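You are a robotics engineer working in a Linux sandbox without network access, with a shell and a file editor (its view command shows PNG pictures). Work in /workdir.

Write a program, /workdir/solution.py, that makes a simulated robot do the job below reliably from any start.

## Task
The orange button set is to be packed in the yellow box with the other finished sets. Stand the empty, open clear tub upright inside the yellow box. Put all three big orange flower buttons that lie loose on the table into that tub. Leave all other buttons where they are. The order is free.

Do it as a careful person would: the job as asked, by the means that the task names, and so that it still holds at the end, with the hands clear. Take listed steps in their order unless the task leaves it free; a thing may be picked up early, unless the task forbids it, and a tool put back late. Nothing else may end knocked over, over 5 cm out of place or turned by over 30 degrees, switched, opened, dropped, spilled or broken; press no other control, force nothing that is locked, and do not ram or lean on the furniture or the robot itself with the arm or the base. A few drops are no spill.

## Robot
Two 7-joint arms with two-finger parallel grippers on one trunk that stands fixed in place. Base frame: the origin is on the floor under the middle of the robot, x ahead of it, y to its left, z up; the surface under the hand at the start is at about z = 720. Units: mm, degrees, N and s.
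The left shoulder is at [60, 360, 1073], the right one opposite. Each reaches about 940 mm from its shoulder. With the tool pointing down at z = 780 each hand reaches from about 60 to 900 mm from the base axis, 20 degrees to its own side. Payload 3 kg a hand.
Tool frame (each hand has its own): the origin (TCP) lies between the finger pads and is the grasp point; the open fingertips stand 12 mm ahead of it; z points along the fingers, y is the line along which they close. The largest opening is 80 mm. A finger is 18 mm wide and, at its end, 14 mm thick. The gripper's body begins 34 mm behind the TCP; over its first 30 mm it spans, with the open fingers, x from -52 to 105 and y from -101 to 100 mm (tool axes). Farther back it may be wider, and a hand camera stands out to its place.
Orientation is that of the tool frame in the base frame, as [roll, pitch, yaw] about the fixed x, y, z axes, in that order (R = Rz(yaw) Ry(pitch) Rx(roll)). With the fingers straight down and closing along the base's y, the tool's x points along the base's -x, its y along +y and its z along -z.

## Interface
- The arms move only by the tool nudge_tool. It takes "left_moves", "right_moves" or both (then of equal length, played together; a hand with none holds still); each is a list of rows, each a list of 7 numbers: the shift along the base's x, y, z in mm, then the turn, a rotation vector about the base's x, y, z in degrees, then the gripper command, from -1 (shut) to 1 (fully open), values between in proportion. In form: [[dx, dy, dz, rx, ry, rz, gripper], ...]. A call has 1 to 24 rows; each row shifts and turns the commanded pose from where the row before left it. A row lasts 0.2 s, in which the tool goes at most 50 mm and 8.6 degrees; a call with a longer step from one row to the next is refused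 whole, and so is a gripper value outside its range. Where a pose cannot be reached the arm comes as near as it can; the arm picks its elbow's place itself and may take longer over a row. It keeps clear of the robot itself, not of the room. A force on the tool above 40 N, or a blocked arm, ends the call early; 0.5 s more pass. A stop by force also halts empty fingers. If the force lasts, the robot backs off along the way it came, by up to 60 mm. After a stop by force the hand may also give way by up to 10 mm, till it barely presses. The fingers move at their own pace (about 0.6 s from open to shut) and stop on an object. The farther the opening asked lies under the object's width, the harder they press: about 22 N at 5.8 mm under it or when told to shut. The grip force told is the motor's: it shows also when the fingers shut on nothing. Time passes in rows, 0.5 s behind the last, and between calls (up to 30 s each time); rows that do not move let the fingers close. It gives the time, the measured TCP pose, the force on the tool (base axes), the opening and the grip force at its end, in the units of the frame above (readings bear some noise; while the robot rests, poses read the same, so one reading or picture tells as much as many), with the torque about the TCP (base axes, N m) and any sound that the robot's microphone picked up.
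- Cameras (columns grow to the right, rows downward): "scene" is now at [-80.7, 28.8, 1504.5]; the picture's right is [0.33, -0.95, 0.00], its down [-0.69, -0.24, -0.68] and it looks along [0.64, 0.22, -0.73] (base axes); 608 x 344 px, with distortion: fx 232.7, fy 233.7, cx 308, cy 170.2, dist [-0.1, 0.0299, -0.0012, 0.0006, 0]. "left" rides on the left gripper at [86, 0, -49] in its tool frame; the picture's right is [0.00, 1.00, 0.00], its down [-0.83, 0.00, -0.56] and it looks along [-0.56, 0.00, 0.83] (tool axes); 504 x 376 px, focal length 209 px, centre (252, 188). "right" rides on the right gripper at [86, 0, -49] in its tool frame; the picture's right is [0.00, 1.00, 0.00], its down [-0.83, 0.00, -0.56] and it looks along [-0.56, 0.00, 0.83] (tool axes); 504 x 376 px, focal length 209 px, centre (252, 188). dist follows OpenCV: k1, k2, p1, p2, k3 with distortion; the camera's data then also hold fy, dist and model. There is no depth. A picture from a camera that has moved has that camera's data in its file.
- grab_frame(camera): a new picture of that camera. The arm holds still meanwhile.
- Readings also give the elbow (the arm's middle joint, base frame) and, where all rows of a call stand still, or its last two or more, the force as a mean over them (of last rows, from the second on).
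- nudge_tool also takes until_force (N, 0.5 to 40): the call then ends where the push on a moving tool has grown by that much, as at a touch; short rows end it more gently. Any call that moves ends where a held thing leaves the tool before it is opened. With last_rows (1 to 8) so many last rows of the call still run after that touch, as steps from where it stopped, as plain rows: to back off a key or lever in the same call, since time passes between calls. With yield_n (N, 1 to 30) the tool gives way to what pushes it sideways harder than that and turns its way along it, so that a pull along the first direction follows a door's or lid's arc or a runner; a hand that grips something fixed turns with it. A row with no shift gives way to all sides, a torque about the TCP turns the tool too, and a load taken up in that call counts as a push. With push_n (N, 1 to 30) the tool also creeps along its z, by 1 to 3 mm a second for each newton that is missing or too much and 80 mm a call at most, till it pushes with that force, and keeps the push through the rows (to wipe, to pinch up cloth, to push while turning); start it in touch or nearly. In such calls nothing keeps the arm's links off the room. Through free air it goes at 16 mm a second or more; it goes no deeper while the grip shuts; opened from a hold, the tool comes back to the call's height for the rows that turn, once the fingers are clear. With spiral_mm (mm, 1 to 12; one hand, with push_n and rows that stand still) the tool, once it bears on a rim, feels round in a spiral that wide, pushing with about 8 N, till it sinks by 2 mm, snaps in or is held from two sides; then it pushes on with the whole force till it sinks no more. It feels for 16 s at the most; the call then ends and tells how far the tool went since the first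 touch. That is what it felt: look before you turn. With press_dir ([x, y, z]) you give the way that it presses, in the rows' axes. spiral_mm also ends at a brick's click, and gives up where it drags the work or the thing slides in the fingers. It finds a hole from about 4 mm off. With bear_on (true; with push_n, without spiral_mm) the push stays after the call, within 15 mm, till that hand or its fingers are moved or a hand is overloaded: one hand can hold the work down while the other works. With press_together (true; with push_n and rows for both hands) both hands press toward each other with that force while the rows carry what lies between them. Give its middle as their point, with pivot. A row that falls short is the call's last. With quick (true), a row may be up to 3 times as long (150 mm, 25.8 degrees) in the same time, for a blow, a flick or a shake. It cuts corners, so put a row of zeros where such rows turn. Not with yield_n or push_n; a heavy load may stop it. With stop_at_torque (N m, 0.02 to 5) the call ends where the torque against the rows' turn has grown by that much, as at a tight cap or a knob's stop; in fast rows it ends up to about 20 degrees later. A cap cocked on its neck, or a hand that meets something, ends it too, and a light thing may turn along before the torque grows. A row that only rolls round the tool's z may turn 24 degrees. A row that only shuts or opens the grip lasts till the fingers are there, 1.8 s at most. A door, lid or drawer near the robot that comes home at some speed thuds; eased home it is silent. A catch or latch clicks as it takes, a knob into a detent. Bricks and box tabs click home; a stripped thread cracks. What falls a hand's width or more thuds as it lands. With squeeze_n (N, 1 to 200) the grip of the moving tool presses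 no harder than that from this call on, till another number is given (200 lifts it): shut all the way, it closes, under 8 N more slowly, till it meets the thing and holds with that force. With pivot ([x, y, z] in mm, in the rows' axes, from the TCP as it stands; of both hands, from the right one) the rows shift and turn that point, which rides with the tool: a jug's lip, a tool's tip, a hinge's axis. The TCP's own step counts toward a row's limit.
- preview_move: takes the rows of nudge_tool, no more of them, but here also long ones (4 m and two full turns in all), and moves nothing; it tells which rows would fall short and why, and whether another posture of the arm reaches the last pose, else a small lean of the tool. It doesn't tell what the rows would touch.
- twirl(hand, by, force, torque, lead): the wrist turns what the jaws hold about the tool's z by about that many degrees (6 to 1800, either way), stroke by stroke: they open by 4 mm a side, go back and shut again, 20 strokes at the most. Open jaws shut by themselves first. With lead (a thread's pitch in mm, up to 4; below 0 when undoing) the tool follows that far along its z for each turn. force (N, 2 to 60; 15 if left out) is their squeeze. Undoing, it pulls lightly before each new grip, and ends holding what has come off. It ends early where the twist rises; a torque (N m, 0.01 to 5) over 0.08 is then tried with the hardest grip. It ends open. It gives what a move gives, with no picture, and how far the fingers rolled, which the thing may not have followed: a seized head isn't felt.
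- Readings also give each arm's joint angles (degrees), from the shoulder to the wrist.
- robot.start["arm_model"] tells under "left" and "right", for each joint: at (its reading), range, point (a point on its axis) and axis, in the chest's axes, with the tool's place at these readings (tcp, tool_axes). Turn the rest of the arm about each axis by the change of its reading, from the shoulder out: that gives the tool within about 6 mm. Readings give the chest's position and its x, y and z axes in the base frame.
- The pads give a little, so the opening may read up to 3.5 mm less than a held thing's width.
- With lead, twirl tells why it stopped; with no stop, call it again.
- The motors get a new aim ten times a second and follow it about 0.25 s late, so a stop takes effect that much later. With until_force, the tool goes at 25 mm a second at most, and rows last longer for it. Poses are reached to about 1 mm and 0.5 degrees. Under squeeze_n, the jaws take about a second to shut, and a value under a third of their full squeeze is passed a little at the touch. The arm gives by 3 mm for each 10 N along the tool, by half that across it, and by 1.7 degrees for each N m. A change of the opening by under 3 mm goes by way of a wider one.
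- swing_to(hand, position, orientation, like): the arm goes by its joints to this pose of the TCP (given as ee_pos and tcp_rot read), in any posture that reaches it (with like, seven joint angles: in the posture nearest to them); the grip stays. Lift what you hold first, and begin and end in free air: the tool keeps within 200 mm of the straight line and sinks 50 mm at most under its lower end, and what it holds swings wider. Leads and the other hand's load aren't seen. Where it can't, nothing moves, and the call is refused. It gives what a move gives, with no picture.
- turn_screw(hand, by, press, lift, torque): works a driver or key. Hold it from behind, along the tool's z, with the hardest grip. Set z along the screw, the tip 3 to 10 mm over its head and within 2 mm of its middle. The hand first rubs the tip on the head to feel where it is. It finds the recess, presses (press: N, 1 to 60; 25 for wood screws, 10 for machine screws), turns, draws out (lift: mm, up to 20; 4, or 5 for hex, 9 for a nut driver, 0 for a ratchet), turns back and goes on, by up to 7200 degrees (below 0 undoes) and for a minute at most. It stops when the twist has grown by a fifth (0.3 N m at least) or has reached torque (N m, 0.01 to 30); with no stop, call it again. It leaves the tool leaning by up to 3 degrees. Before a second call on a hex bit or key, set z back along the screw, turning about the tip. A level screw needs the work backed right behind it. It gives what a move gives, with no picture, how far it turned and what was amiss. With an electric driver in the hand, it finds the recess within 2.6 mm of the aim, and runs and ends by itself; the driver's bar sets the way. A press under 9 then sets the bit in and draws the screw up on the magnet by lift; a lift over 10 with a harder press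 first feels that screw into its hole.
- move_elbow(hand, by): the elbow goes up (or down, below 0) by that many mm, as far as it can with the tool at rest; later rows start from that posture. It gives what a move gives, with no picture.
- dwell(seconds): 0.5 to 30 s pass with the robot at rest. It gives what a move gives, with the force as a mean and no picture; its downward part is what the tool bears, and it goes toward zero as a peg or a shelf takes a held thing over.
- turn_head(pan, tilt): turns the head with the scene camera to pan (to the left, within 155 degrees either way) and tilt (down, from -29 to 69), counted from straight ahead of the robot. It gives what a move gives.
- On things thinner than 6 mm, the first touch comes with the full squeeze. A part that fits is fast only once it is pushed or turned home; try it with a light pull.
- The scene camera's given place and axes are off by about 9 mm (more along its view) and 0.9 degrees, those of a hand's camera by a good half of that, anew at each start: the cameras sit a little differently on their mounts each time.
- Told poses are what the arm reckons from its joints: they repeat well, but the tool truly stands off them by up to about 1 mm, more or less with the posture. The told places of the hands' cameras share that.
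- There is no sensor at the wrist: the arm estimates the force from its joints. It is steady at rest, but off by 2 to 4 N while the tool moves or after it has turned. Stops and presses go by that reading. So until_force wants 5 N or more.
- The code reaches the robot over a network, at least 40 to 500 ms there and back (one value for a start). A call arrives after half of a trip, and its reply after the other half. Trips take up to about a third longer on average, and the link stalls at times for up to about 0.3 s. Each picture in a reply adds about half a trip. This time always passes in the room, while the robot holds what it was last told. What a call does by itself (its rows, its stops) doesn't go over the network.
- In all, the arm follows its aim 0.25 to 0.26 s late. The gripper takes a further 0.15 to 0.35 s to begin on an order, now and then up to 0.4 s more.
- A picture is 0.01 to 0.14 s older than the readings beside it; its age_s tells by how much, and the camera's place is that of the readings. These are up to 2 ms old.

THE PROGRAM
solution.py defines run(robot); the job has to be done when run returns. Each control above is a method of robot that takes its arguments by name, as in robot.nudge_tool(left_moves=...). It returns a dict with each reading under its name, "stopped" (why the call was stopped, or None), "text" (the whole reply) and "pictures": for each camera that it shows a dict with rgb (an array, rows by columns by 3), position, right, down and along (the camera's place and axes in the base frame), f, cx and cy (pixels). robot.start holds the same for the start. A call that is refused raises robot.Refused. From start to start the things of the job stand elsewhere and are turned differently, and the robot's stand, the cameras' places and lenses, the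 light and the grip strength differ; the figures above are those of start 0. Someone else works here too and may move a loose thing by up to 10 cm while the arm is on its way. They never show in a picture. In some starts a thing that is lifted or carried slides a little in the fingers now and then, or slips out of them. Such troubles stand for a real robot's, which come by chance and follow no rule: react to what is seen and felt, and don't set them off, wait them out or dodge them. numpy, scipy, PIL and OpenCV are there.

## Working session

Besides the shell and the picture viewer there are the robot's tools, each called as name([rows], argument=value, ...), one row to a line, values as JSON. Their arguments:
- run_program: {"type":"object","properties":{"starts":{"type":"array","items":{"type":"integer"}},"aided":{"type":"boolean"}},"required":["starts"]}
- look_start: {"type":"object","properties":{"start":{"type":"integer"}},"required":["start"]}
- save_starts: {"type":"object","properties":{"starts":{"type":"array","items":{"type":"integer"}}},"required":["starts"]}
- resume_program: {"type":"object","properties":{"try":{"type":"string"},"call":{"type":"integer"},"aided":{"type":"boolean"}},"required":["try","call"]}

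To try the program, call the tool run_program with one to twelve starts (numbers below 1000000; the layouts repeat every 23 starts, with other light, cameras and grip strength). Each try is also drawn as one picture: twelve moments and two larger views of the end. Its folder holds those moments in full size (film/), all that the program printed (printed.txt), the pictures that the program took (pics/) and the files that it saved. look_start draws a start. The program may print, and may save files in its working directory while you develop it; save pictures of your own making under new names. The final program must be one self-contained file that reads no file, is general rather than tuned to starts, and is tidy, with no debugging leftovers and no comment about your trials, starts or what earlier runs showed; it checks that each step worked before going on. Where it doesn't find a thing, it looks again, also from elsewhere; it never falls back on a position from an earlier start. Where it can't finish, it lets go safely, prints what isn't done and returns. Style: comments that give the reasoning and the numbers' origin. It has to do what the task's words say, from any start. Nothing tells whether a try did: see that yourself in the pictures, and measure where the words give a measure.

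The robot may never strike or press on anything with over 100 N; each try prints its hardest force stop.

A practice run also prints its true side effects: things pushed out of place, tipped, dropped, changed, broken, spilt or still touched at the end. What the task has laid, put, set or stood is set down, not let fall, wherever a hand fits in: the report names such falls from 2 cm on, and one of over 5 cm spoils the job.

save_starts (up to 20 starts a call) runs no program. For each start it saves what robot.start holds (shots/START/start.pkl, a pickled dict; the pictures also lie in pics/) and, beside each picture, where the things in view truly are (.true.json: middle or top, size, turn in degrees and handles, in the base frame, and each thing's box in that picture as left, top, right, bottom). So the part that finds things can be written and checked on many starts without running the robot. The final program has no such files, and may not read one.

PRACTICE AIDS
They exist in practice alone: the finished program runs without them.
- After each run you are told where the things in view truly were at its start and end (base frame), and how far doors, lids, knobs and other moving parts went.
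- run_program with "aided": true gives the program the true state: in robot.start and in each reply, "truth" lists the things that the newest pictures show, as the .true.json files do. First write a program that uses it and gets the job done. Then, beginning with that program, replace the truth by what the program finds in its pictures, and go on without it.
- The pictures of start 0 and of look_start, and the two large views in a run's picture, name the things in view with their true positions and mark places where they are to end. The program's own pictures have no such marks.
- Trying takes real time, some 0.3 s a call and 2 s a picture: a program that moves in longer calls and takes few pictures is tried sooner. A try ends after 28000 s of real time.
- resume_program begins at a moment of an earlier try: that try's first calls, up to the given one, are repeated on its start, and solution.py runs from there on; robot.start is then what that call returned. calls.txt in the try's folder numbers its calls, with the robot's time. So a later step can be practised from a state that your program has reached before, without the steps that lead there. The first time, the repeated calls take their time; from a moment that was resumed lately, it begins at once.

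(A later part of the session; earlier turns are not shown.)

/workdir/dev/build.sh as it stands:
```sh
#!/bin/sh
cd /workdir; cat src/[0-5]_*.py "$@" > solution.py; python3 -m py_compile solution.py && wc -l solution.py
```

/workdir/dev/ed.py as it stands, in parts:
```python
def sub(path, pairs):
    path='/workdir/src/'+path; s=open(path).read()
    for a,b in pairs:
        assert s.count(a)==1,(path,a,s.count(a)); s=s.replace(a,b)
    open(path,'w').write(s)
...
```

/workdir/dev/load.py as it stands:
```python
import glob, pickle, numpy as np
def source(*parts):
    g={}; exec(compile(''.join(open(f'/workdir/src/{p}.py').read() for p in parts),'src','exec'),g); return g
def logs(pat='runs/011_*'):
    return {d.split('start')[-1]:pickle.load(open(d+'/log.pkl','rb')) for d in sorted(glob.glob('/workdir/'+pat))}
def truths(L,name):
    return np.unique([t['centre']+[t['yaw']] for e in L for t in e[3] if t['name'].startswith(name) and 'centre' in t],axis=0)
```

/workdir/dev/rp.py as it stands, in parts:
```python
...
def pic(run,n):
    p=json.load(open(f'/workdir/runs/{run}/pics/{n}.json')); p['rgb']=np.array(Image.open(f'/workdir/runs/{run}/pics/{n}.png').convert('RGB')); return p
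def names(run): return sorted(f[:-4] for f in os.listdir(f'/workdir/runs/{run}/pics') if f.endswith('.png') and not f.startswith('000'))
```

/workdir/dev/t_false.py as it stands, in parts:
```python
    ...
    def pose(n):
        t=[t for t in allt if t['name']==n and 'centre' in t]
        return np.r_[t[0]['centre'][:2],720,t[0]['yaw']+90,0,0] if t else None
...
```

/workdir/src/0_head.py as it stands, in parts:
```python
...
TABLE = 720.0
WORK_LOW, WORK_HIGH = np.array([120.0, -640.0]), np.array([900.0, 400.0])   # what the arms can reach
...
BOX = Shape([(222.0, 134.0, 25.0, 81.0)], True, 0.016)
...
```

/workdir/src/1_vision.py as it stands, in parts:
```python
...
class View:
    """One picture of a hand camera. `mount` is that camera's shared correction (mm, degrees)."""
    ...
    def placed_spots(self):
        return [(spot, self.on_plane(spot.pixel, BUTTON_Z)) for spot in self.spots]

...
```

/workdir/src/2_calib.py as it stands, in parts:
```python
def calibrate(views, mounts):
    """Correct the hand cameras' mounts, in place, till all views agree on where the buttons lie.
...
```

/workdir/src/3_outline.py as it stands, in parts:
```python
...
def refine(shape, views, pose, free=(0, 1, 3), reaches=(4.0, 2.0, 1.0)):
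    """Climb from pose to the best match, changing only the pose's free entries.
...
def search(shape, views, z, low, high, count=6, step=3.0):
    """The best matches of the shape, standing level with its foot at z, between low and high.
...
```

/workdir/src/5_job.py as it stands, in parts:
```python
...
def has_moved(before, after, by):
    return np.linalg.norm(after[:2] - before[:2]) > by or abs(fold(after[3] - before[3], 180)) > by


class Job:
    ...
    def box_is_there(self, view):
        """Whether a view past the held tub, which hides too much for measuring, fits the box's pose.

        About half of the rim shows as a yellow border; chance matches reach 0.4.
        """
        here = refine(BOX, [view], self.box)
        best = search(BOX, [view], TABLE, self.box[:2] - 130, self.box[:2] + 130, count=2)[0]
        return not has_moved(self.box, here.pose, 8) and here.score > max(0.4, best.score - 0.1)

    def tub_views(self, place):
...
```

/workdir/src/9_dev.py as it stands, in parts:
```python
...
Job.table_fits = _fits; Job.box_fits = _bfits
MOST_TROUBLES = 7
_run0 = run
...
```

View /workdir/runs/041_start9212/film.png

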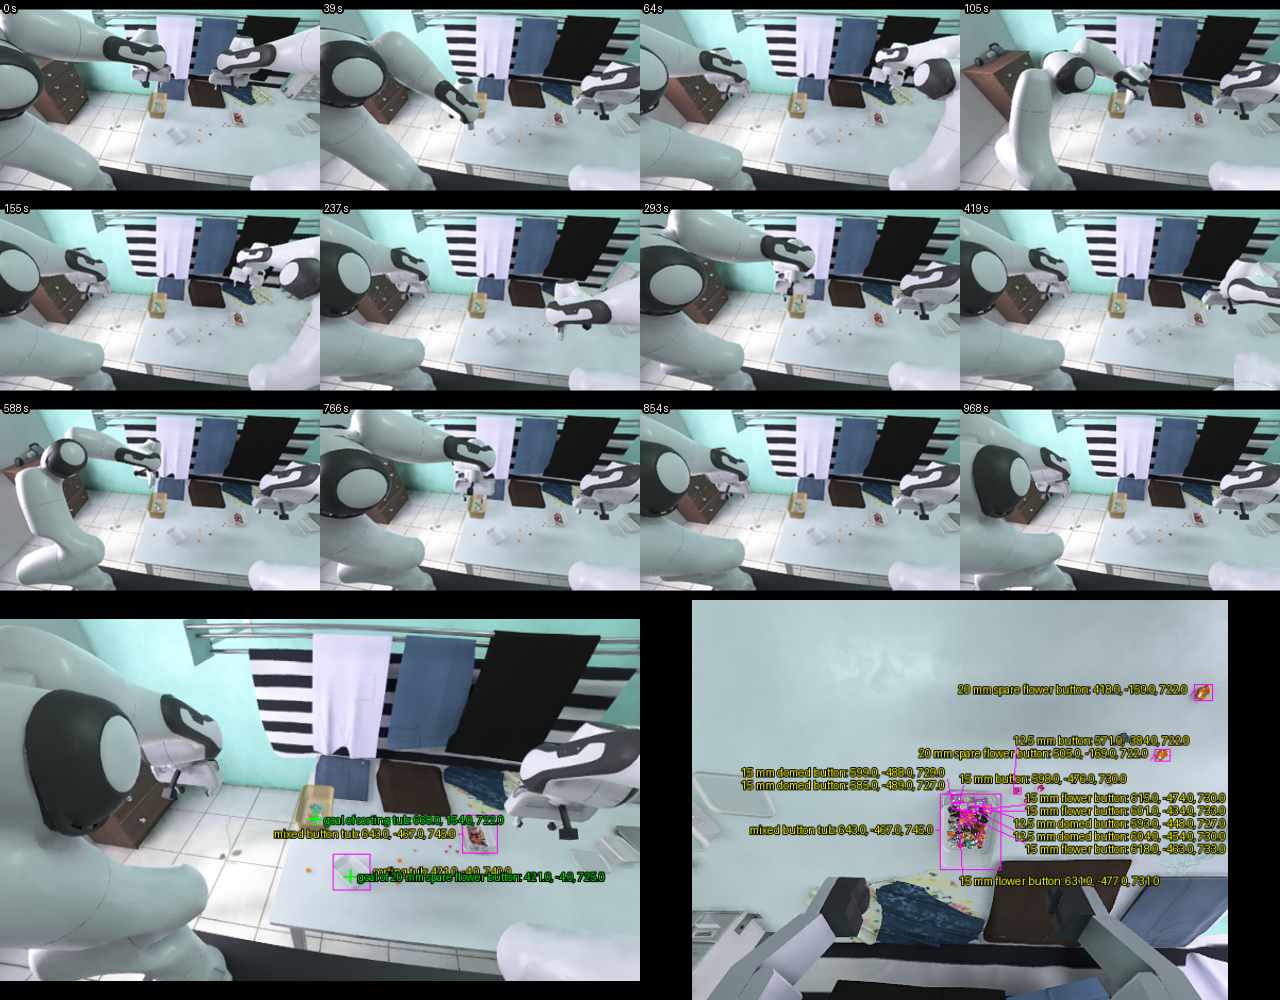

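```bash
cd /workdir; cat dev/rp.py; cat dev/mont.py; ls dev; ls runs/041_start9212/pics/*.png | head -42 | xargs -n1 basename | tr '\n' ' '; cat runs/041_start9212/pics/003_left.json
```

```text
from load import *
import json, os
from PIL import Image
np.set_printoptions(suppress=True, precision=1, linewidth=200)
def pic(run,n):
    p=json.load(open(f'/workdir/runs/{run}/pics/{n}.json')); p['rgb']=np.array(Image.open(f'/workdir/runs/{run}/pics/{n}.png').convert('RGB')); return p
def names(run): return sorted(f[:-4] for f in os.listdir(f'/workdir/runs/{run}/pics') if f.endswith('.png') and not f.startswith('000'))
import sys, numpy as np
from PIL import Image, ImageDraw
# mont.py out cols scale run names...
out, cols, scale, run = sys.argv[1], int(sys.argv[2]), float(sys.argv[3]), sys.argv[4]; ims=[]
for a in sys.argv[5:]:
    im=Image.open(f'/workdir/runs/{run}/pics/{a}.png').convert('RGB'); im=im.resize((int(im.width*scale),int(im.height*scale)),Image.LANCZOS)
    ImageDraw.Draw(im).text((4,4),a,fill=(255,0,0)); ims.append(im)
w,h=ims[0].size; M=Image.new('RGB',(w*cols,h*((len(ims)+cols-1)//cols)))
for k,im in enumerate(ims): M.paste(im,(k%cols*w,k//cols*h))
M.save(out)
a.png
b.png
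build.sh
cnt.pkl
collect.py
ds.py
ed.py
exp1.py
exp_place.py
geo.py
last.py
lib0.py
load.py
m0.png
m1.png
m2.png
mk.sh
mkspots.py
ml.py
mont.py
mounts.pkl
mp.py
nt.sh
pile.py
rp.py
show.py
spots.pkl
summ.py
t_4604.py
t_808.py
t_bare.py
t_box.py
t_cal.py
t_cal2.py
t_carry.py
t_cnt.py
t_cnt2.py
t_edge.py
t_edge2.py
t_false.py
t_half.py
t_half2.py
t_half3.py
t_inbox.py
t_lean.py
t_look.py
t_mix.py
t_out.py
t_plan.py
t_prof.py
t_scene.py
t_shots.py
t_spots.py
t_touch.py
t_way.py
t_x.py
x_way.py
z.png
z.py
000_left.png 000_right.png 000_scene.png 003_left.png 006_left.png 009_right.png 012_right.png 014_right.png 017_right.png 019_right.png 022_right.png 024_right.png 027_right.png 031_left.png 033_left.png 037_left.png 039_left.png 043_right.png 045_right.png 048_right.png 050_right.png 053_right.png 057_left.png 059_left.png 062_left.png 066_right.png 068_right.png 072_left.png 075_left.png 078_left.png 080_left.png 093_left.png 095_left.png 098_right.png 101_right.png 103_right.png 105_right.png 108_right.png 111_left.png 114_left.png 116_left.png 119_right.png {"position": [369.8, 129.8, 1120.4], "right": [0.0015, 1.0, -0.0008], "down": [0.984, -0.0013, 0.1784], "along": [0.1784, -0.001, -0.984], "f": 208.8, "cx": 252.0, "cy": 188.0, "age_s": 0.028}
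```

```bash
cd /workdir/dev; cat load.py; python3 mont.py m0.png 4 0.8 041_start9212 003_left 006_left 009_right 012_right 014_right 017_right 019_right 022_right 024_right 027_right 031_left 033_left; cat > t_9212.py <<'E'
from rp import *
run='041_start9212'
ns=names(run); ns.sort(key=lambda n:int(n.split('_')[0]))
mounts={'left':np.zeros(6),'right':np.zeros(6)}
views=[View(pic(run,n),mounts[n.split('_')[1]],80) for n in ns[:12]]
for n,v in zip(ns,views):
    print(n,v.told_place,[(p[:2].round().astype(int).tolist(),round(s.size,1),int(s.orange),round(s.crowd,2)) for s,p in v.placed_spots() if s.crowd<0.3])
print(calibrate(views,mounts),mounts)
E
python3 t_9212.py
```

```text
import glob, pickle, numpy as np
def source(*parts):
    g={}; exec(compile(''.join(open(f'/workdir/src/{p}.py').read() for p in parts),'src','exec'),g); return g
def logs(pat='runs/011_*'):
    return {d.split('start')[-1]:pickle.load(open(d+'/log.pkl','rb')) for d in sorted(glob.glob('/workdir/'+pat))}
def truths(L,name):
    return np.unique([t['centre']+[t['yaw']] for e in L for t in e[3] if t['name'].startswith(name) and 'centre' in t],axis=0)Traceback (most recent call last):
  File "/workdir/dev/t_9212.py", line 5, in <module>
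    views=[View(pic(run,n),mounts[n.split('_')[1]],80) for n in ns[:12]]
           ^^^^
NameError: name 'View' is not defined
```

View /workdir/dev/m0.png

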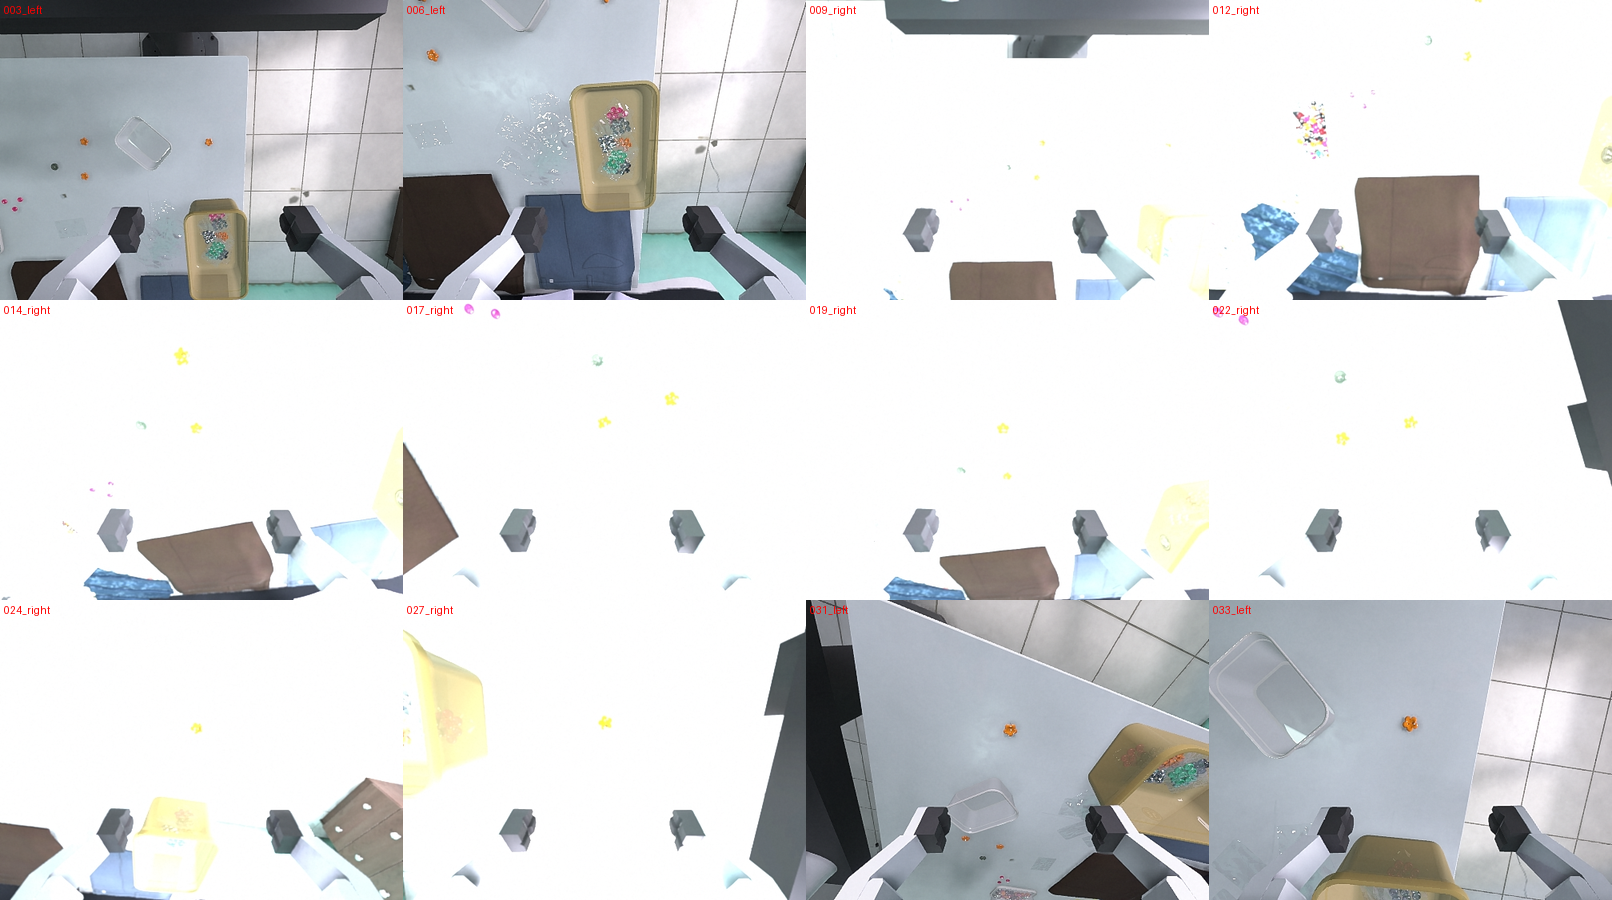

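```bash
cd /workdir/dev; python3 - <<'E'
import glob, numpy as np, os
from PIL import Image
fs=sorted(glob.glob('/workdir/runs/041_start9212/pics/*_right.png'),key=lambda f:int(os.path.basename(f).split('_')[0]))
print([(os.path.basename(f)[:3],int(np.median(np.array(Image.open(f).convert('RGB'))))) for f in fs][:60])
# all runs: share of clipped pixels in the right/left survey pictures
rows=[]
for d in sorted(glob.glob('/workdir/runs/*')):
    for side in('left','right'):
        fs=sorted(glob.glob(d+f'/pics/*_{side}.png'),key=lambda f:int(os.path.basename(f).split('_')[0]))[:4]
        if len(fs)<4: continue
        a=[np.array(Image.open(f).convert('RGB')) for f in fs]
        rows.append((np.mean([(x.min(2)>=253).mean() for x in a[1:]]),os.path.basename(d),side,[int(np.median(x)) for x in a]))
rows.sort(reverse=True)
for r in rows[:12]: print(r)
rows.sort(key=lambda r:r[3][1]); print(rows[:6])
E
python3 mont.py m0.png 3 1 041_start9212 000_left 000_right 009_right
```

```text
[('000', 255), ('009', 255), ('012', 255), ('014', 255), ('017', 255), ('019', 255), ('022', 255), ('024', 255), ('027', 255), ('043', 255), ('045', 255), ('048', 255), ('050', 255), ('053', 255), ('066', 255), ('068', 255), ('098', 255), ('101', 255), ('103', 255), ('105', 255), ('108', 255), ('119', 255), ('122', 255), ('148', 255), ('150', 255), ('153', 255), ('155', 255), ('157', 255), ('186', 255), ('188', 255), ('190', 255), ('192', 255), ('195', 255), ('222', 255), ('224', 255), ('227', 255), ('229', 255), ('231', 255), ('259', 255), ('261', 255), ('263', 255), ('265', 255), ('268', 255), ('295', 255), ('297', 255), ('299', 255), ('301', 255), ('303', 255), ('330', 255), ('332', 255), ('334', 255), ('336', 255), ('338', 255), ('366', 255), ('368', 255), ('370', 255), ('372', 255), ('374',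 255), ('401', 255), ('403', 255)]
(np.float64(0.7838005178430709), '041_start9212', 'right', [255, 255, 255, 255])
(np.float64(0.21043003489811998), '038_start5073', 'left', [186, 210, 193, 234])
(np.float64(0.12670269053247776), '021_start4', 'left', [220, 195, 190, 225])
(np.float64(0.12574404761904762), '023_start4', 'left', [220, 195, 190, 224])
(np.float64(0.06727738376674547), '038_start5040', 'right', [234, 207, 226, 235])
(np.float64(0.06376470505459868), '025_start303', 'left', [186, 195, 192, 188])
(np.float64(0.06068825284250815), '005_start0', 'right', [173, 172, 179, 157])
(np.float64(0.05491880558369921), '039_start6918', 'right', [210, 208, 218, 225])
(np.float64(0.04777911460092311), '025_start1010', 'left', [195, 228, 220, 192])
(np.float64(0.041036952606101545), '030_start2316', 'left', [139, 180, 152, 209])
(np.float64(0.03741697624676348), '038_start5056', 'left', [233, 204, 215, 199])
(np.float64(0.03602562478892266), '039_start6908', 'left', [182, 199, 182, 163])
[(np.float64(1.231284475965327e-05), '017_start10', 'left', [101, 97, 101, 158]), (np.float64(0.0), '025_start202', 'right', [118, 101, 113, 111]), (np.float64(0.00018469267139479902), '017_start8', 'left', [124, 103, 127, 131]), (np.float64(0.015721743780254416), '030_start2305', 'left', [113, 107, 110, 203]), (np.float64(0.0032101345266238885), '021_start15', 'left', [93, 110, 100, 156]), (np.float64(0.000446780366993133), '031_start4617', 'left', [111, 111, 103, 168])]
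```

View /workdir/dev/m0.png

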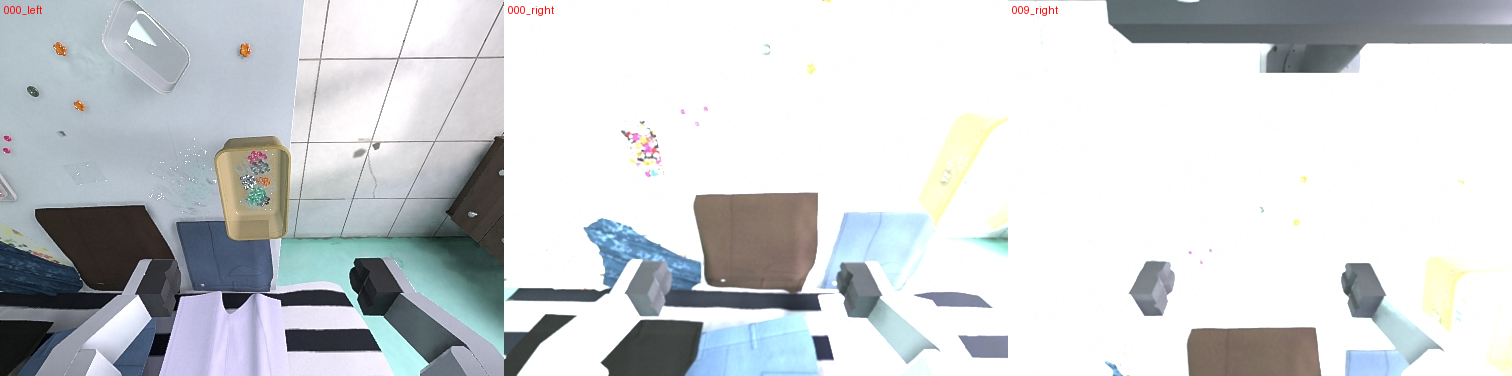

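```bash
cd /workdir/dev; cat > t_expo.py <<'E'
import glob, numpy as np, os
from PIL import Image
rows=[]
for d in sorted(glob.glob('/workdir/shots/*')):
    for side in('left','right','scene'):
        f=glob.glob(d+f'/pics/*{side}.png')
        if not f: continue
        a=np.array(Image.open(f[0]).convert('RGB'))
        rows.append((round(float((a.min(2)>=253).mean()),2),os.path.basename(d),side,int(np.median(a)),int(np.percentile(a,90))))
print(len(rows)//3,'starts')
rows.sort(reverse=True); print(rows[:14])
rows.sort(key=lambda r:r[4]); print(rows[:10])
for side in ('left','right','scene'): print(side,np.percentile([r[3] for r in rows if r[2]==side],[0,1,5,25,50,75,95,99,100]))
E
python3 t_expo.py
```

```text
123 starts
[(0.18, '5040', 'right', 234, 255), (0.1, '5008', 'left', 181, 255), (0.09, '5073', 'left', 186, 255), (0.09, '5066', 'right', 221, 253), (0.09, '5056', 'left', 233, 255), (0.09, '5038', 'scene', 208, 255), (0.08, '20', 'scene', 149, 244), (0.06, '5087', 'scene', 153, 249), (0.06, '5036', 'scene', 137, 241), (0.06, '5009', 'right', 208, 255), (0.04, '9', 'scene', 105, 234), (0.04, '5086', 'scene', 101, 216), (0.04, '5073', 'scene', 119, 216), (0.04, '5063', 'right', 191, 220)]
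[(0.0, '5092', 'right', 136, 155), (0.0, '5054', 'left', 122, 158), (0.0, '5021', 'left', 136, 158), (0.0, '5041', 'right', 139, 160), (0.0, '5057', 'right', 145, 161), (0.0, '5021', 'right', 146, 164), (0.0, '5060', 'scene', 120, 165), (0.0, '5060', 'right', 149, 166), (0.0, '5097', 'right', 140, 167), (0.0, '5084', 'right', 137, 167)]
left [ 81.    94.76 118.3  149.5  160.   172.5  195.9  215.82 233.  ]
right [124.  136.  139.1 158.  170.  178.  199.7 224.9 234. ]
scene [ 88.   100.22 111.2  129.5  145.   156.   172.9  185.34 208.  ]
```

save_starts(starts=[9212,20000,20001,20002,20003,20004,20005,20006,20007,20008,20009,20010,20011,20012,20013,20014,20015,20016,20017,20018])

```text
shots/9212: start.pkl, pics/000_scene.true.json, pics/000_right.true.json, pics/000_left.true.json
shots/20000: start.pkl, pics/000_scene.true.json, pics/000_right.true.json, pics/000_left.true.json
shots/20001: start.pkl, pics/000_scene.true.json, pics/000_right.true.json, pics/000_left.true.json
shots/20002: start.pkl, pics/000_scene.true.json, pics/000_right.true.json, pics/000_left.true.json
shots/20003: start.pkl, pics/000_scene.true.json, pics/000_right.true.json, pics/000_left.true.json
shots/20004: start.pkl, pics/000_scene.true.json, pics/000_right.true.json, pics/000_left.true.json
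shots/20005: start.pkl, pics/000_scene.true.json, pics/000_right.true.json, pics/000_left.true.json
shots/20006: start.pkl, pics/000_scene.true.json, pics/000_right.true.json, pics/000_left.true.json
shots/20007: start.pkl, pics/000_scene.true.json, pics/000_right.true.json, pics/000_left.true.json
shots/20008: start.pkl, pics/000_scene.true.json, pics/000_right.true.json, pics/000_left.true.json
shots/20009: start.pkl, pics/000_scene.true.json, pics/000_right.true.json, pics/000_left.true.json
shots/20010: start.pkl, pics/000_scene.true.json, pics/000_right.true.json, pics/000_left.true.json
shots/20011: start.pkl, pics/000_scene.true.json, pics/000_right.true.json, pics/000_left.true.json
shots/20012: start.pkl, pics/000_scene.true.json, pics/000_right.true.json, pics/000_left.true.json
shots/20013: start.pkl, pics/000_scene.true.json, pics/000_right.true.json, pics/000_left.true.json
shots/20014: start.pkl, pics/000_scene.true.json, pics/000_right.true.json, pics/000_left.true.json
shots/20015: start.pkl, pics/000_scene.true.json, pics/000_right.true.json, pics/000_left.true.json
shots/20016: start.pkl, pics/000_scene.true.json, pics/000_right.true.json, pics/000_left.true.json
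shots/20017: start.pkl, pics/000_scene.true.json, pics/000_right.true.json, pics/000_left.true.json
shots/20018: start.pkl, pics/000_scene.true.json, pics/000_right.true.json, pics/000_left.true.json
```

```bash
cd /workdir/dev; python3 t_expo.py | head -2; python3 - <<'E'
import pickle,numpy as np
s=pickle.load(open('/workdir/shots/9212/start.pkl','rb'))
print(s['text'][:1500]); print({k:(v if k!='rgb' else (v.shape,np.median(v))) for k,v in s['pictures']['right'].items()})
E
```

```text
143 starts
[(0.71, '9212', 'right', 255, 255), (0.18, '5040', 'right', 234, 255), (0.1, '5008', 'left', 181, 255), (0.1, '20011', 'scene', 198, 254), (0.09, '5073', 'left', 186, 255), (0.09, '5066', 'right', 221, 253), (0.09, '5056', 'left', 233, 255), (0.09, '5038', 'scene', 208, 255), (0.08, '20', 'scene', 149, 244), (0.06, '5087', 'scene', 153, 249), (0.06, '5036', 'scene', 137, 241), (0.06, '5009', 'right', 208, 255), (0.04, '9', 'scene', 105, 234), (0.04, '5086', 'scene', 101, 216)]
t: 0.0
left_ee_pos: [502.8, 155.8, 1079.5]
left_tcp_rot: [-180.0, 0.0, 180.0]
left_wrist_force: [0.0, 0.0, 0.0]
left_moment: [0.0, 0.0, 0.0]
left_gripper_width: 80.0
left_gripper_force: 0.2
left_joint angles: [18.4, -10.6, 6.1, 129.3, 1.3, 61.3, 23.8]
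left_elbow: [79.1, 345.0, 1399.0]
right_ee_pos: [565.6, -254.7, 1051.7]
right_tcp_rot: [179.9, 0.1, -180.0]
right_wrist_force: [0.0, 0.0, 0.0]
right_moment: [0.0, 0.0, 0.0]
right_gripper_width: 80.0
right_gripper_force: 0.2
right_joint angles: [6.6, -4.1, 5.1, 126.4, 0.5, 57.6, 11.4]
right_elbow: [117.9, -346.1, 1394.1]
chest position: [-0.1, -0.0, 1072.9]
chest axes: [[1.0, -0.0002, 0.0], [0.0002, 1.0, 0.0], [0.0, 0.0, 1.0]]
head pan, tilt: [8.1, 42.0]
{'position': array([ 479.4, -255. , 1099.8]), 'right': array([0.0017, 1.    , 0.0018]), 'down': array([ 0.8265, -0.0024,  0.5631]), 'along': array([ 5.631e-01,  6.000e-04, -8.265e-01]), 'f': 208.8, 'cx': 252.0, 'cy': 188.0, 'age_s': 0.038, 'rgb': ((376, 504, 3), np.float64(255.0))}
```

save_starts(starts=[20019,20020,20021,20022,20023,20024,20025,20026,20027,20028,20029,20030,20031,20032,20033,20034,20035,20036,20037,20038])

```text
shots/20019: start.pkl, pics/000_scene.true.json, pics/000_right.true.json, pics/000_left.true.json
shots/20020: start.pkl, pics/000_scene.true.json, pics/000_right.true.json, pics/000_left.true.json
shots/20021: start.pkl, pics/000_scene.true.json, pics/000_right.true.json, pics/000_left.true.json
shots/20022: start.pkl, pics/000_scene.true.json, pics/000_right.true.json, pics/000_left.true.json
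shots/20023: start.pkl, pics/000_scene.true.json, pics/000_right.true.json, pics/000_left.true.json
shots/20024: start.pkl, pics/000_scene.true.json, pics/000_right.true.json, pics/000_left.true.json
shots/20025: start.pkl, pics/000_scene.true.json, pics/000_right.true.json, pics/000_left.true.json
shots/20026: start.pkl, pics/000_scene.true.json, pics/000_right.true.json, pics/000_left.true.json
shots/20027: start.pkl, pics/000_scene.true.json, pics/000_right.true.json, pics/000_left.true.json
shots/20028: start.pkl, pics/000_scene.true.json, pics/000_right.true.json, pics/000_left.true.json
shots/20029: start.pkl, pics/000_scene.true.json, pics/000_right.true.json, pics/000_left.true.json
shots/20030: start.pkl, pics/000_scene.true.json, pics/000_right.true.json, pics/000_left.true.json
shots/20031: start.pkl, pics/000_scene.true.json, pics/000_right.true.json, pics/000_left.true.json
shots/20032: start.pkl, pics/000_scene.true.json, pics/000_right.true.json, pics/000_left.true.json
shots/20033: start.pkl, pics/000_scene.true.json, pics/000_right.true.json, pics/000_left.true.json
shots/20034: start.pkl, pics/000_scene.true.json, pics/000_right.true.json, pics/000_left.true.json
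shots/20035: start.pkl, pics/000_scene.true.json, pics/000_right.true.json, pics/000_left.true.json
shots/20036: start.pkl, pics/000_scene.true.json, pics/000_right.true.json, pics/000_left.true.json
shots/20037: start.pkl, pics/000_scene.true.json, pics/000_right.true.json, pics/000_left.true.json
shots/20038: start.pkl, pics/000_scene.true.json, pics/000_right.true.json, pics/000_left.true.json
```

save_starts(starts=[20039,20040,20041,20042,20043,20044,20045,20046,20047,20048,20049,20050,20051,20052,20053,20054,20055,20056,20057,20058])

```text
shots/20039: start.pkl, pics/000_scene.true.json, pics/000_right.true.json, pics/000_left.true.json
shots/20040: start.pkl, pics/000_scene.true.json, pics/000_right.true.json, pics/000_left.true.json
shots/20041: start.pkl, pics/000_scene.true.json, pics/000_right.true.json, pics/000_left.true.json
shots/20042: start.pkl, pics/000_scene.true.json, pics/000_right.true.json, pics/000_left.true.json
shots/20043: start.pkl, pics/000_scene.true.json, pics/000_right.true.json, pics/000_left.true.json
shots/20044: start.pkl, pics/000_scene.true.json, pics/000_right.true.json, pics/000_left.true.json
shots/20045: start.pkl, pics/000_scene.true.json, pics/000_right.true.json, pics/000_left.true.json
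shots/20046: start.pkl, pics/000_scene.true.json, pics/000_right.true.json, pics/000_left.true.json
shots/20047: start.pkl, pics/000_scene.true.json, pics/000_right.true.json, pics/000_left.true.json
shots/20048: start.pkl, pics/000_scene.true.json, pics/000_right.true.json, pics/000_left.true.json
shots/20049: start.pkl, pics/000_scene.true.json, pics/000_right.true.json, pics/000_left.true.json
shots/20050: start.pkl, pics/000_scene.true.json, pics/000_right.true.json, pics/000_left.true.json
shots/20051: start.pkl, pics/000_scene.true.json, pics/000_right.true.json, pics/000_left.true.json
shots/20052: start.pkl, pics/000_scene.true.json, pics/000_right.true.json, pics/000_left.true.json
shots/20053: start.pkl, pics/000_scene.true.json, pics/000_right.true.json, pics/000_left.true.json
shots/20054: start.pkl, pics/000_scene.true.json, pics/000_right.true.json, pics/000_left.true.json
shots/20055: start.pkl, pics/000_scene.true.json, pics/000_right.true.json, pics/000_left.true.json
shots/20056: start.pkl, pics/000_scene.true.json, pics/000_right.true.json, pics/000_left.true.json
shots/20057: start.pkl, pics/000_scene.true.json, pics/000_right.true.json, pics/000_left.true.json
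shots/20058: start.pkl, pics/000_scene.true.json, pics/000_right.true.json, pics/000_left.true.json
```

save_starts(starts=[20059,20060,20061,20062,20063,20064,20065,20066,20067,20068,20069,20070,20071,20072,20073,20074,20075,20076,20077,20078])

```text
shots/20059: start.pkl, pics/000_scene.true.json, pics/000_right.true.json, pics/000_left.true.json
shots/20060: start.pkl, pics/000_scene.true.json, pics/000_right.true.json, pics/000_left.true.json
shots/20061: start.pkl, pics/000_scene.true.json, pics/000_right.true.json, pics/000_left.true.json
shots/20062: start.pkl, pics/000_scene.true.json, pics/000_right.true.json, pics/000_left.true.json
shots/20063: start.pkl, pics/000_scene.true.json, pics/000_right.true.json, pics/000_left.true.json
shots/20064: start.pkl, pics/000_scene.true.json, pics/000_right.true.json, pics/000_left.true.json
shots/20065: start.pkl, pics/000_scene.true.json, pics/000_right.true.json, pics/000_left.true.json
shots/20066: start.pkl, pics/000_scene.true.json, pics/000_right.true.json, pics/000_left.true.json
shots/20067: start.pkl, pics/000_scene.true.json, pics/000_right.true.json, pics/000_left.true.json
shots/20068: start.pkl, pics/000_scene.true.json, pics/000_right.true.json, pics/000_left.true.json
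shots/20069: start.pkl, pics/000_scene.true.json, pics/000_right.true.json, pics/000_left.true.json
shots/20070: start.pkl, pics/000_scene.true.json, pics/000_right.true.json, pics/000_left.true.json
shots/20071: start.pkl, pics/000_scene.true.json, pics/000_right.true.json, pics/000_left.true.json
shots/20072: start.pkl, pics/000_scene.true.json, pics/000_right.true.json, pics/000_left.true.json
shots/20073: start.pkl, pics/000_scene.true.json, pics/000_right.true.json, pics/000_left.true.json
shots/20074: start.pkl, pics/000_scene.true.json, pics/000_right.true.json, pics/000_left.true.json
shots/20075: start.pkl, pics/000_scene.true.json, pics/000_right.true.json, pics/000_left.true.json
shots/20076: start.pkl, pics/000_scene.true.json, pics/000_right.true.json, pics/000_left.true.json
shots/20077: start.pkl, pics/000_scene.true.json, pics/000_right.true.json, pics/000_left.true.json
shots/20078: start.pkl, pics/000_scene.true.json, pics/000_right.true.json, pics/000_left.true.json
```

save_starts(starts=[20079,20080,20081,20082,20083,20084,20085,20086,20087,20088,20089,20090,20091,20092,20093,20094,20095,20096,20097,20098])

```text
shots/20079: start.pkl, pics/000_scene.true.json, pics/000_right.true.json, pics/000_left.true.json
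shots/20080: start.pkl, pics/000_scene.true.json, pics/000_right.true.json, pics/000_left.true.json
shots/20081: start.pkl, pics/000_scene.true.json, pics/000_right.true.json, pics/000_left.true.json
shots/20082: start.pkl, pics/000_scene.true.json, pics/000_right.true.json, pics/000_left.true.json
shots/20083: start.pkl, pics/000_scene.true.json, pics/000_right.true.json, pics/000_left.true.json
shots/20084: start.pkl, pics/000_scene.true.json, pics/000_right.true.json, pics/000_left.true.json
shots/20085: start.pkl, pics/000_scene.true.json, pics/000_right.true.json, pics/000_left.true.json
shots/20086: start.pkl, pics/000_scene.true.json, pics/000_right.true.json, pics/000_left.true.json
shots/20087: start.pkl, pics/000_scene.true.json, pics/000_right.true.json, pics/000_left.true.json
shots/20088: start.pkl, pics/000_scene.true.json, pics/000_right.true.json, pics/000_left.true.json
shots/20089: start.pkl, pics/000_scene.true.json, pics/000_right.true.json, pics/000_left.true.json
shots/20090: start.pkl, pics/000_scene.true.json, pics/000_right.true.json, pics/000_left.true.json
shots/20091: start.pkl, pics/000_scene.true.json, pics/000_right.true.json, pics/000_left.true.json
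shots/20092: start.pkl, pics/000_scene.true.json, pics/000_right.true.json, pics/000_left.true.json
shots/20093: start.pkl, pics/000_scene.true.json, pics/000_right.true.json, pics/000_left.true.json
shots/20094: start.pkl, pics/000_scene.true.json, pics/000_right.true.json, pics/000_left.true.json
shots/20095: start.pkl, pics/000_scene.true.json, pics/000_right.true.json, pics/000_left.true.json
shots/20096: start.pkl, pics/000_scene.true.json, pics/000_right.true.json, pics/000_left.true.json
shots/20097: start.pkl, pics/000_scene.true.json, pics/000_right.true.json, pics/000_left.true.json
shots/20098: start.pkl, pics/000_scene.true.json, pics/000_right.true.json, pics/000_left.true.json
```

```bash
cd /workdir/dev; python3 t_expo.py; python3 - <<'E'
from rp import *
run='041_start9209'
ns=names(run); ns.sort(key=lambda n:int(n.split('_')[0]))
print([(n,[round(x) for x in pic(run,n)['position']]) for n in ns if 'left' in n])
E
```

```text
223 starts
[(0.71, '9212', 'right', 255, 255), (0.18, '5040', 'right', 234, 255), (0.13, '20020', 'right', 201, 254), (0.12, '20065', 'left', 139, 255), (0.1, '5008', 'left', 181, 255), (0.1, '20082', 'scene', 178, 255), (0.1, '20011', 'scene', 198, 254), (0.09, '5073', 'left', 186, 255), (0.09, '5066', 'right', 221, 253), (0.09, '5056', 'left', 233, 255), (0.09, '5038', 'scene', 208, 255), (0.08, '20075', 'left', 141, 254), (0.08, '20', 'scene', 149, 244), (0.06, '5087', 'scene', 153, 249)]
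[(0.0, '20002', 'right', 136, 154), (0.0, '5092', 'right', 136, 155), (0.0, '5054', 'left', 122, 158), (0.0, '5021', 'left', 136, 158), (0.0, '20053', 'left', 129, 159), (0.0, '5041', 'right', 139, 160), (0.0, '20010', 'right', 141, 160), (0.0, '5057', 'right', 145, 161), (0.0, '20079', 'left', 140, 162), (0.0, '20044', 'right', 135, 163)]
left [ 81.    93.66 121.   149.5  161.   175.   195.9  207.34 233.  ]
right [124.   135.22 140.1  158.   170.   181.   202.8  224.9  255.  ]
scene [ 88.    96.1  108.1  131.5  146.   158.   174.   187.56 208.  ]
[('003_left', [370, 131, 1120]), ('005_left', [571, 140, 1059]), ('020_left', [387, 163, 931]), ('023_left', [418, 62, 931]), ('062_left', [370, 129, 1121]), ('064_left', [571, 140, 1059]), ('115_left', [546, -106, 858]), ('122_left', [609, 200, 902]), ('125_left', [301, -17, 821]), ('134_left', [372, 130, 1121]), ('136_left', [570, 140, 1059]), ('150_left', [294, -19, 858]), ('157_left', [608, 202, 902]), ('159_left', [327, 107, 821]), ('168_left', [371, 130, 1120]), ('171_left', [569, 140, 1059]), ('184_left', [318, 105, 858]), ('191_left', [608, 202, 902]), ('199_left', [624, 92, 966]), ('201_left', [712, 119, 965])]
```

```bash
cd /workdir/dev; python3 mont.py m0.png 3 1 041_start9209 122_left 157_left 191_left; cat > t_9209.py <<'E'
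from rp import *
globals().update(source('0_head','1_vision','2_calib','3_outline'))
run='041_start9209'
ns=names(run); ns.sort(key=lambda n:int(n.split('_')[0]))
mounts={'left':np.zeros(6),'right':np.zeros(6)}
views=[View(pic(run,n),mounts[n.split('_')[1]],80) for n in ns[:8]]
print(ns[:8],calibrate(views,mounts),mounts)
box=search(BOX,views[:4],TABLE,WORK_LOW,WORK_HIGH,count=3)[0]; print(box)
for n in ('122_left','157_left','191_left'):
    v=View(pic(run,n),mounts['left'],2.6)
    print(n,refine(BOX,[v],box.pose),search(BOX,[v],TABLE,box.pose[:2]-130,box.pose[:2]+130,count=2))
E
python3 t_9209.py
```

```text
['003_left', '005_left', '009_right', '011_right', '014_right', '016_right', '020_left', '023_left'] 0.2573439891304038 {'left': array([-3.8,  3.8,  6.8,  0. , -0.1,  0.2]), 'right': array([ 1.3,  0. , -7.1, -0.1,  0.5, -0.1])}
Fit(pose=array([668.3, 105.4, 720. ,   3.1,   0. ,   0. ]), score=0.8062738087980962)
122_left Fit(pose=array([667.5, 108.8, 720. ,   1.2,   0. ,   0. ]), score=0.4457565614056274) [Fit(pose=array([668.6,  99.6, 720. ,   3.2,   0. ,   0. ]), score=0.5775904726355731), Fit(pose=array([705.3, 109.2, 720. ,   0.2,   0. ,   0. ]), score=0.3732919316709438)]
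157_left Fit(pose=array([669.5, 109.1, 720. ,   1. ,   0. ,   0. ]), score=0.45008439117731264) [Fit(pose=array([668.9,  99.6, 720. ,   3.2,   0. ,   0. ]), score=0.5925452032901294), Fit(pose=array([669.5, 109. , 720. ,   0.9,   0. ,   0. ]), score=0.4503503266314909)]
191_left Fit(pose=array([667.5, 109.2, 720. ,   1. ,   0. ,   0. ]), score=0.4302300728016874) [Fit(pose=array([667.5, 109.2, 720. ,   0.9,   0. ,   0. ]), score=0.4302724573076878), Fit(pose=array([704.3, 109.8, 720. ,   0. ,   0. ,   0. ]), score=0.36512408863267)]
```

View /workdir/dev/m0.png

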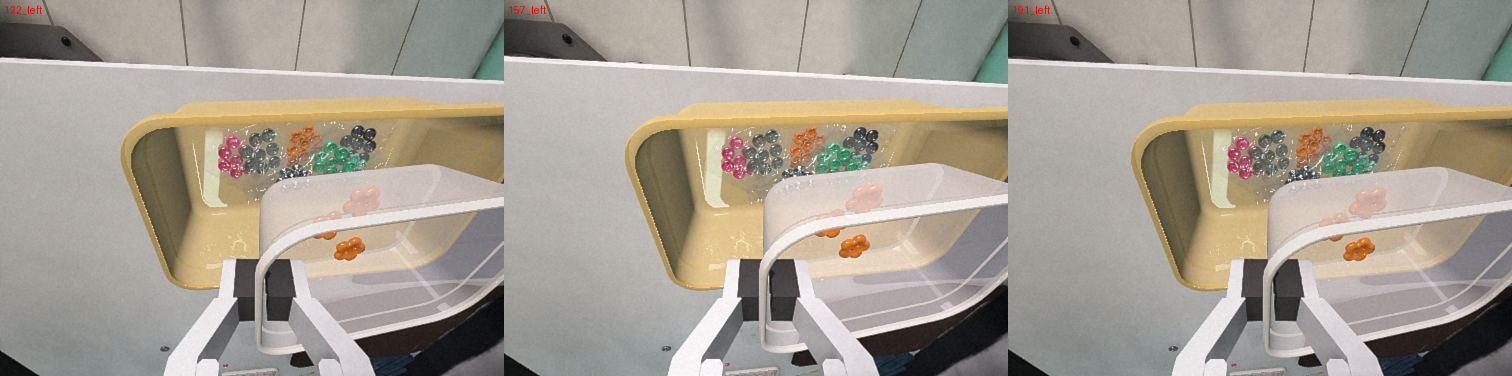

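```bash
cd /workdir/dev; python3 - <<'E'
from ed import *
sub('5_job.py',[('''        here = refine(BOX, [view], self.box)
        best = search(BOX, [view], TABLE, self.box[:2] - 130, self.box[:2] + 130, count=2)[0]
        return not has_moved(self.box, here.pose, 8) and here.score > max(0.4, best.score - 0.1)
''','''        fits = [refine(BOX, [view], self.box)] + search(BOX, [view], TABLE, self.box[:2] - 130, self.box[:2] + 130)
        least = max(0.4, max(fit.score for fit in fits) - 0.1)
        return any(fit.score > least and not has_moved(self.box, fit.pose, 8) for fit in fits)
''')])
E
cat ed.py; cd ..; sed 's/MOST_TROUBLES = 7/MOST_TROUBLES = 2/' src/9_dev.py > /tmp/dev2.py; dev/build.sh /tmp/dev2.py
```

```text
def sub(path, pairs):
    path='/workdir/src/'+path; s=open(path).read()
    for a,b in pairs:
        assert s.count(a)==1,(path,a,s.count(a)); s=s.replace(a,b)
    open(path,'w').write(s)
def cut(path,a,b,new):
    path='/workdir/src/'+path; s=open(path).read(); i=s.index(a); j=s.index(b,i); open(path,'w').write(s[:i]+new+s[j:])
1382 solution.py
```

run_program(starts=[9212])

```text
start 9212: the program ran to its end; ended at 125 s after 82 calls; force stops 0; side effects: none; picture: runs/047_start9212/film.png
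truly, at the start (base frame, mm): sorting tub middle [421.0, -4.0, 740.0], turned -42.0 degrees; yellow box top [668.0, 154.0, 722.0], turned -87.0 degrees; 20 mm spare flower button middle [418.0, -159.0, 722.0], turned 168.0 degrees; 20 mm spare flower button middle [422.0, 140.0, 722.0], turned -70.0 degrees; 20 mm spare flower button middle [505.0, -169.0, 722.0], turned -55.0 degrees; 18 mm spare button middle [480.0, -240.0, 722.0], turned -90.0 degrees; 12.5 mm button middle [566.0, -343.0, 722.0], turned -50.0 degrees; unzipped bag middle [649.0, -227.0, 721.0], its own corners [[669.0, -182.0, 721.0], [617.0, -189.0, 720.0], [628.0, -266.0, 721.0], [679.0, -259.0, 721.0]], 100% lying open; 12.5 mm button middle [592.0, -362.0, 722.0], turned -90.0 degrees; 12.5 mm button middle [571.0, -384.0, 722.0], turned -70.0 degrees; yellow box middle [668.0, 154.0, 761.0], turned -87.0 degrees; 15 mm flower button middle [601.0, -434.0, 733.0], turned -57.0 degrees; 12 mm button middle [603.0, 153.0, 724.0], turned -69.0 degrees; 12 mm button middle [622.0, 169.0, 729.0], turned -60.0 degrees; 12 mm button middle [613.0, 145.0, 724.0], turned -64.0 degrees; 15 mm button middle [631.0, -436.0, 730.0], turned 103.0 degrees
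truly, at the end (base frame, mm): sorting tub middle [421.0, -4.0, 740.0], turned -42.0 degrees; yellow box top [668.0, 154.0, 722.0], turned -87.0 degrees; 20 mm spare flower button middle [418.0, -159.0, 722.0], turned 168.0 degrees; 20 mm spare flower button middle [422.0, 140.0, 722.0], turned -70.0 degrees; 20 mm spare flower button middle [505.0, -169.0, 722.0], turned -55.0 degrees; 15 mm domed button middle [585.0, -489.0, 727.0], turned -26.0 degrees; 15 mm button middle [598.0, -476.0, 730.0], turned 48.0 degrees; 15 mm domed button middle [599.0, -488.0, 729.0], turned 84.0 degrees; 15 mm flower button middle [601.0, -434.0, 733.0], turned -57.0 degrees; 12.5 mm domed button middle [604.0, -454.0, 730.0], turned 135.0 degrees; 15 mm flower button middle [618.0, -463.0, 733.0], turned -81.0 degrees; 12.5 mm button middle [571.0, -384.0, 722.0], turned -70.0 degrees; 15 mm flower button middle [631.0, -477.0, 731.0], turned -61.0 degrees; mixed button tub middle [643.0, -467.0, 745.0], turned -93.0 degrees; 15 mm button middle [631.0, -436.0, 730.0], turned 103.0 degrees; 15 mm button middle [641.0, -448.0, 732.0], turned -117.0 degrees
Looking again, as the clear tub was not found standing
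Looking again, as the cameras could not be brought to agree
Not done: 3 of the 3 orange buttons not seen in the tub; tub not in the box
t 125.3 pics 36
```

```bash
cd /workdir/dev; python3 - <<'E'
from rp import *
run='041_start9212'
ns=names(run); ns.sort(key=lambda n:int(n.split('_')[0]))
for n in ns[12:48]:
    p=pic(run,n); print(n,np.round(p['position']),np.round(p['along'],2)*100)
E
```

```text
037_left [ 370.  130. 1120.] [ 17.   0. -98.]
039_left [ 571.  140. 1060.] [ 33.   0. -94.]
043_right [ 370. -240. 1120.] [ 18.  -1. -98.]
045_right [ 569. -270. 1058.] [ 33.   0. -94.]
048_right [ 329. -401. 1019.] [ 12.  21. -97.]
050_right [ 520. -130. 1020.] [ 20.  26. -94.]
053_right [ 639. -400. 1038.] [ 38. -15. -91.]
057_left [ 330.  199. 1020.] [  8. -23. -97.]
059_left [ 471.   -0. 1020.] [ 41.  -7. -91.]
062_left [ 641.  280. 1040.] [ 13. -38. -91.]
066_right [ 488. -279.  929.] [ 44. -35. -83.]
068_right [ 579. -330.  930.] [   6.    5. -100.]
072_left [393. 240. 930.] [ 19. -53. -82.]
075_left [443. 146. 930.] [   7.    1. -100.]
078_left [623. 143. 965.] [  1. -16. -99.]
080_left [712. 146. 965.] [  0. -16. -99.]
093_left [ 370.  129. 1121.] [ 18.   0. -98.]
095_left [ 571.  140. 1060.] [ 32.   0. -95.]
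098_right [ 369. -239. 1119.] [ 18.  -1. -98.]
101_right [ 571. -271. 1059.] [ 32.   1. -95.]
103_right [ 329. -401. 1019.] [ 12.  21. -97.]
105_right [ 519. -129. 1020.] [ 21.  25. -94.]
108_right [ 639. -402. 1039.] [ 39. -14. -91.]
111_left [ 331.  200. 1020.] [  8. -23. -97.]
114_left [ 470.    2. 1020.] [ 40.  -8. -91.]
116_left [ 639.  280. 1040.] [ 14. -39. -91.]
119_right [ 488. -276.  929.] [ 44. -34. -83.]
122_right [ 580. -330.  929.] [   5.    6. -100.]
125_left [394. 239. 930.] [ 18. -53. -83.]
127_left [443. 146. 930.] [   7.    2. -100.]
130_left [623. 142. 965.] [  1. -16. -99.]
132_left [712. 147. 964.] [  1. -16. -99.]
143_left [ 370.  130. 1120.] [ 18.   0. -98.]
145_left [ 571.  141. 1060.] [ 32.  -0. -95.]
148_right [ 370. -240. 1119.] [ 18.  -0. -98.]
150_right [ 570. -271. 1059.] [ 33.   0. -94.]
```

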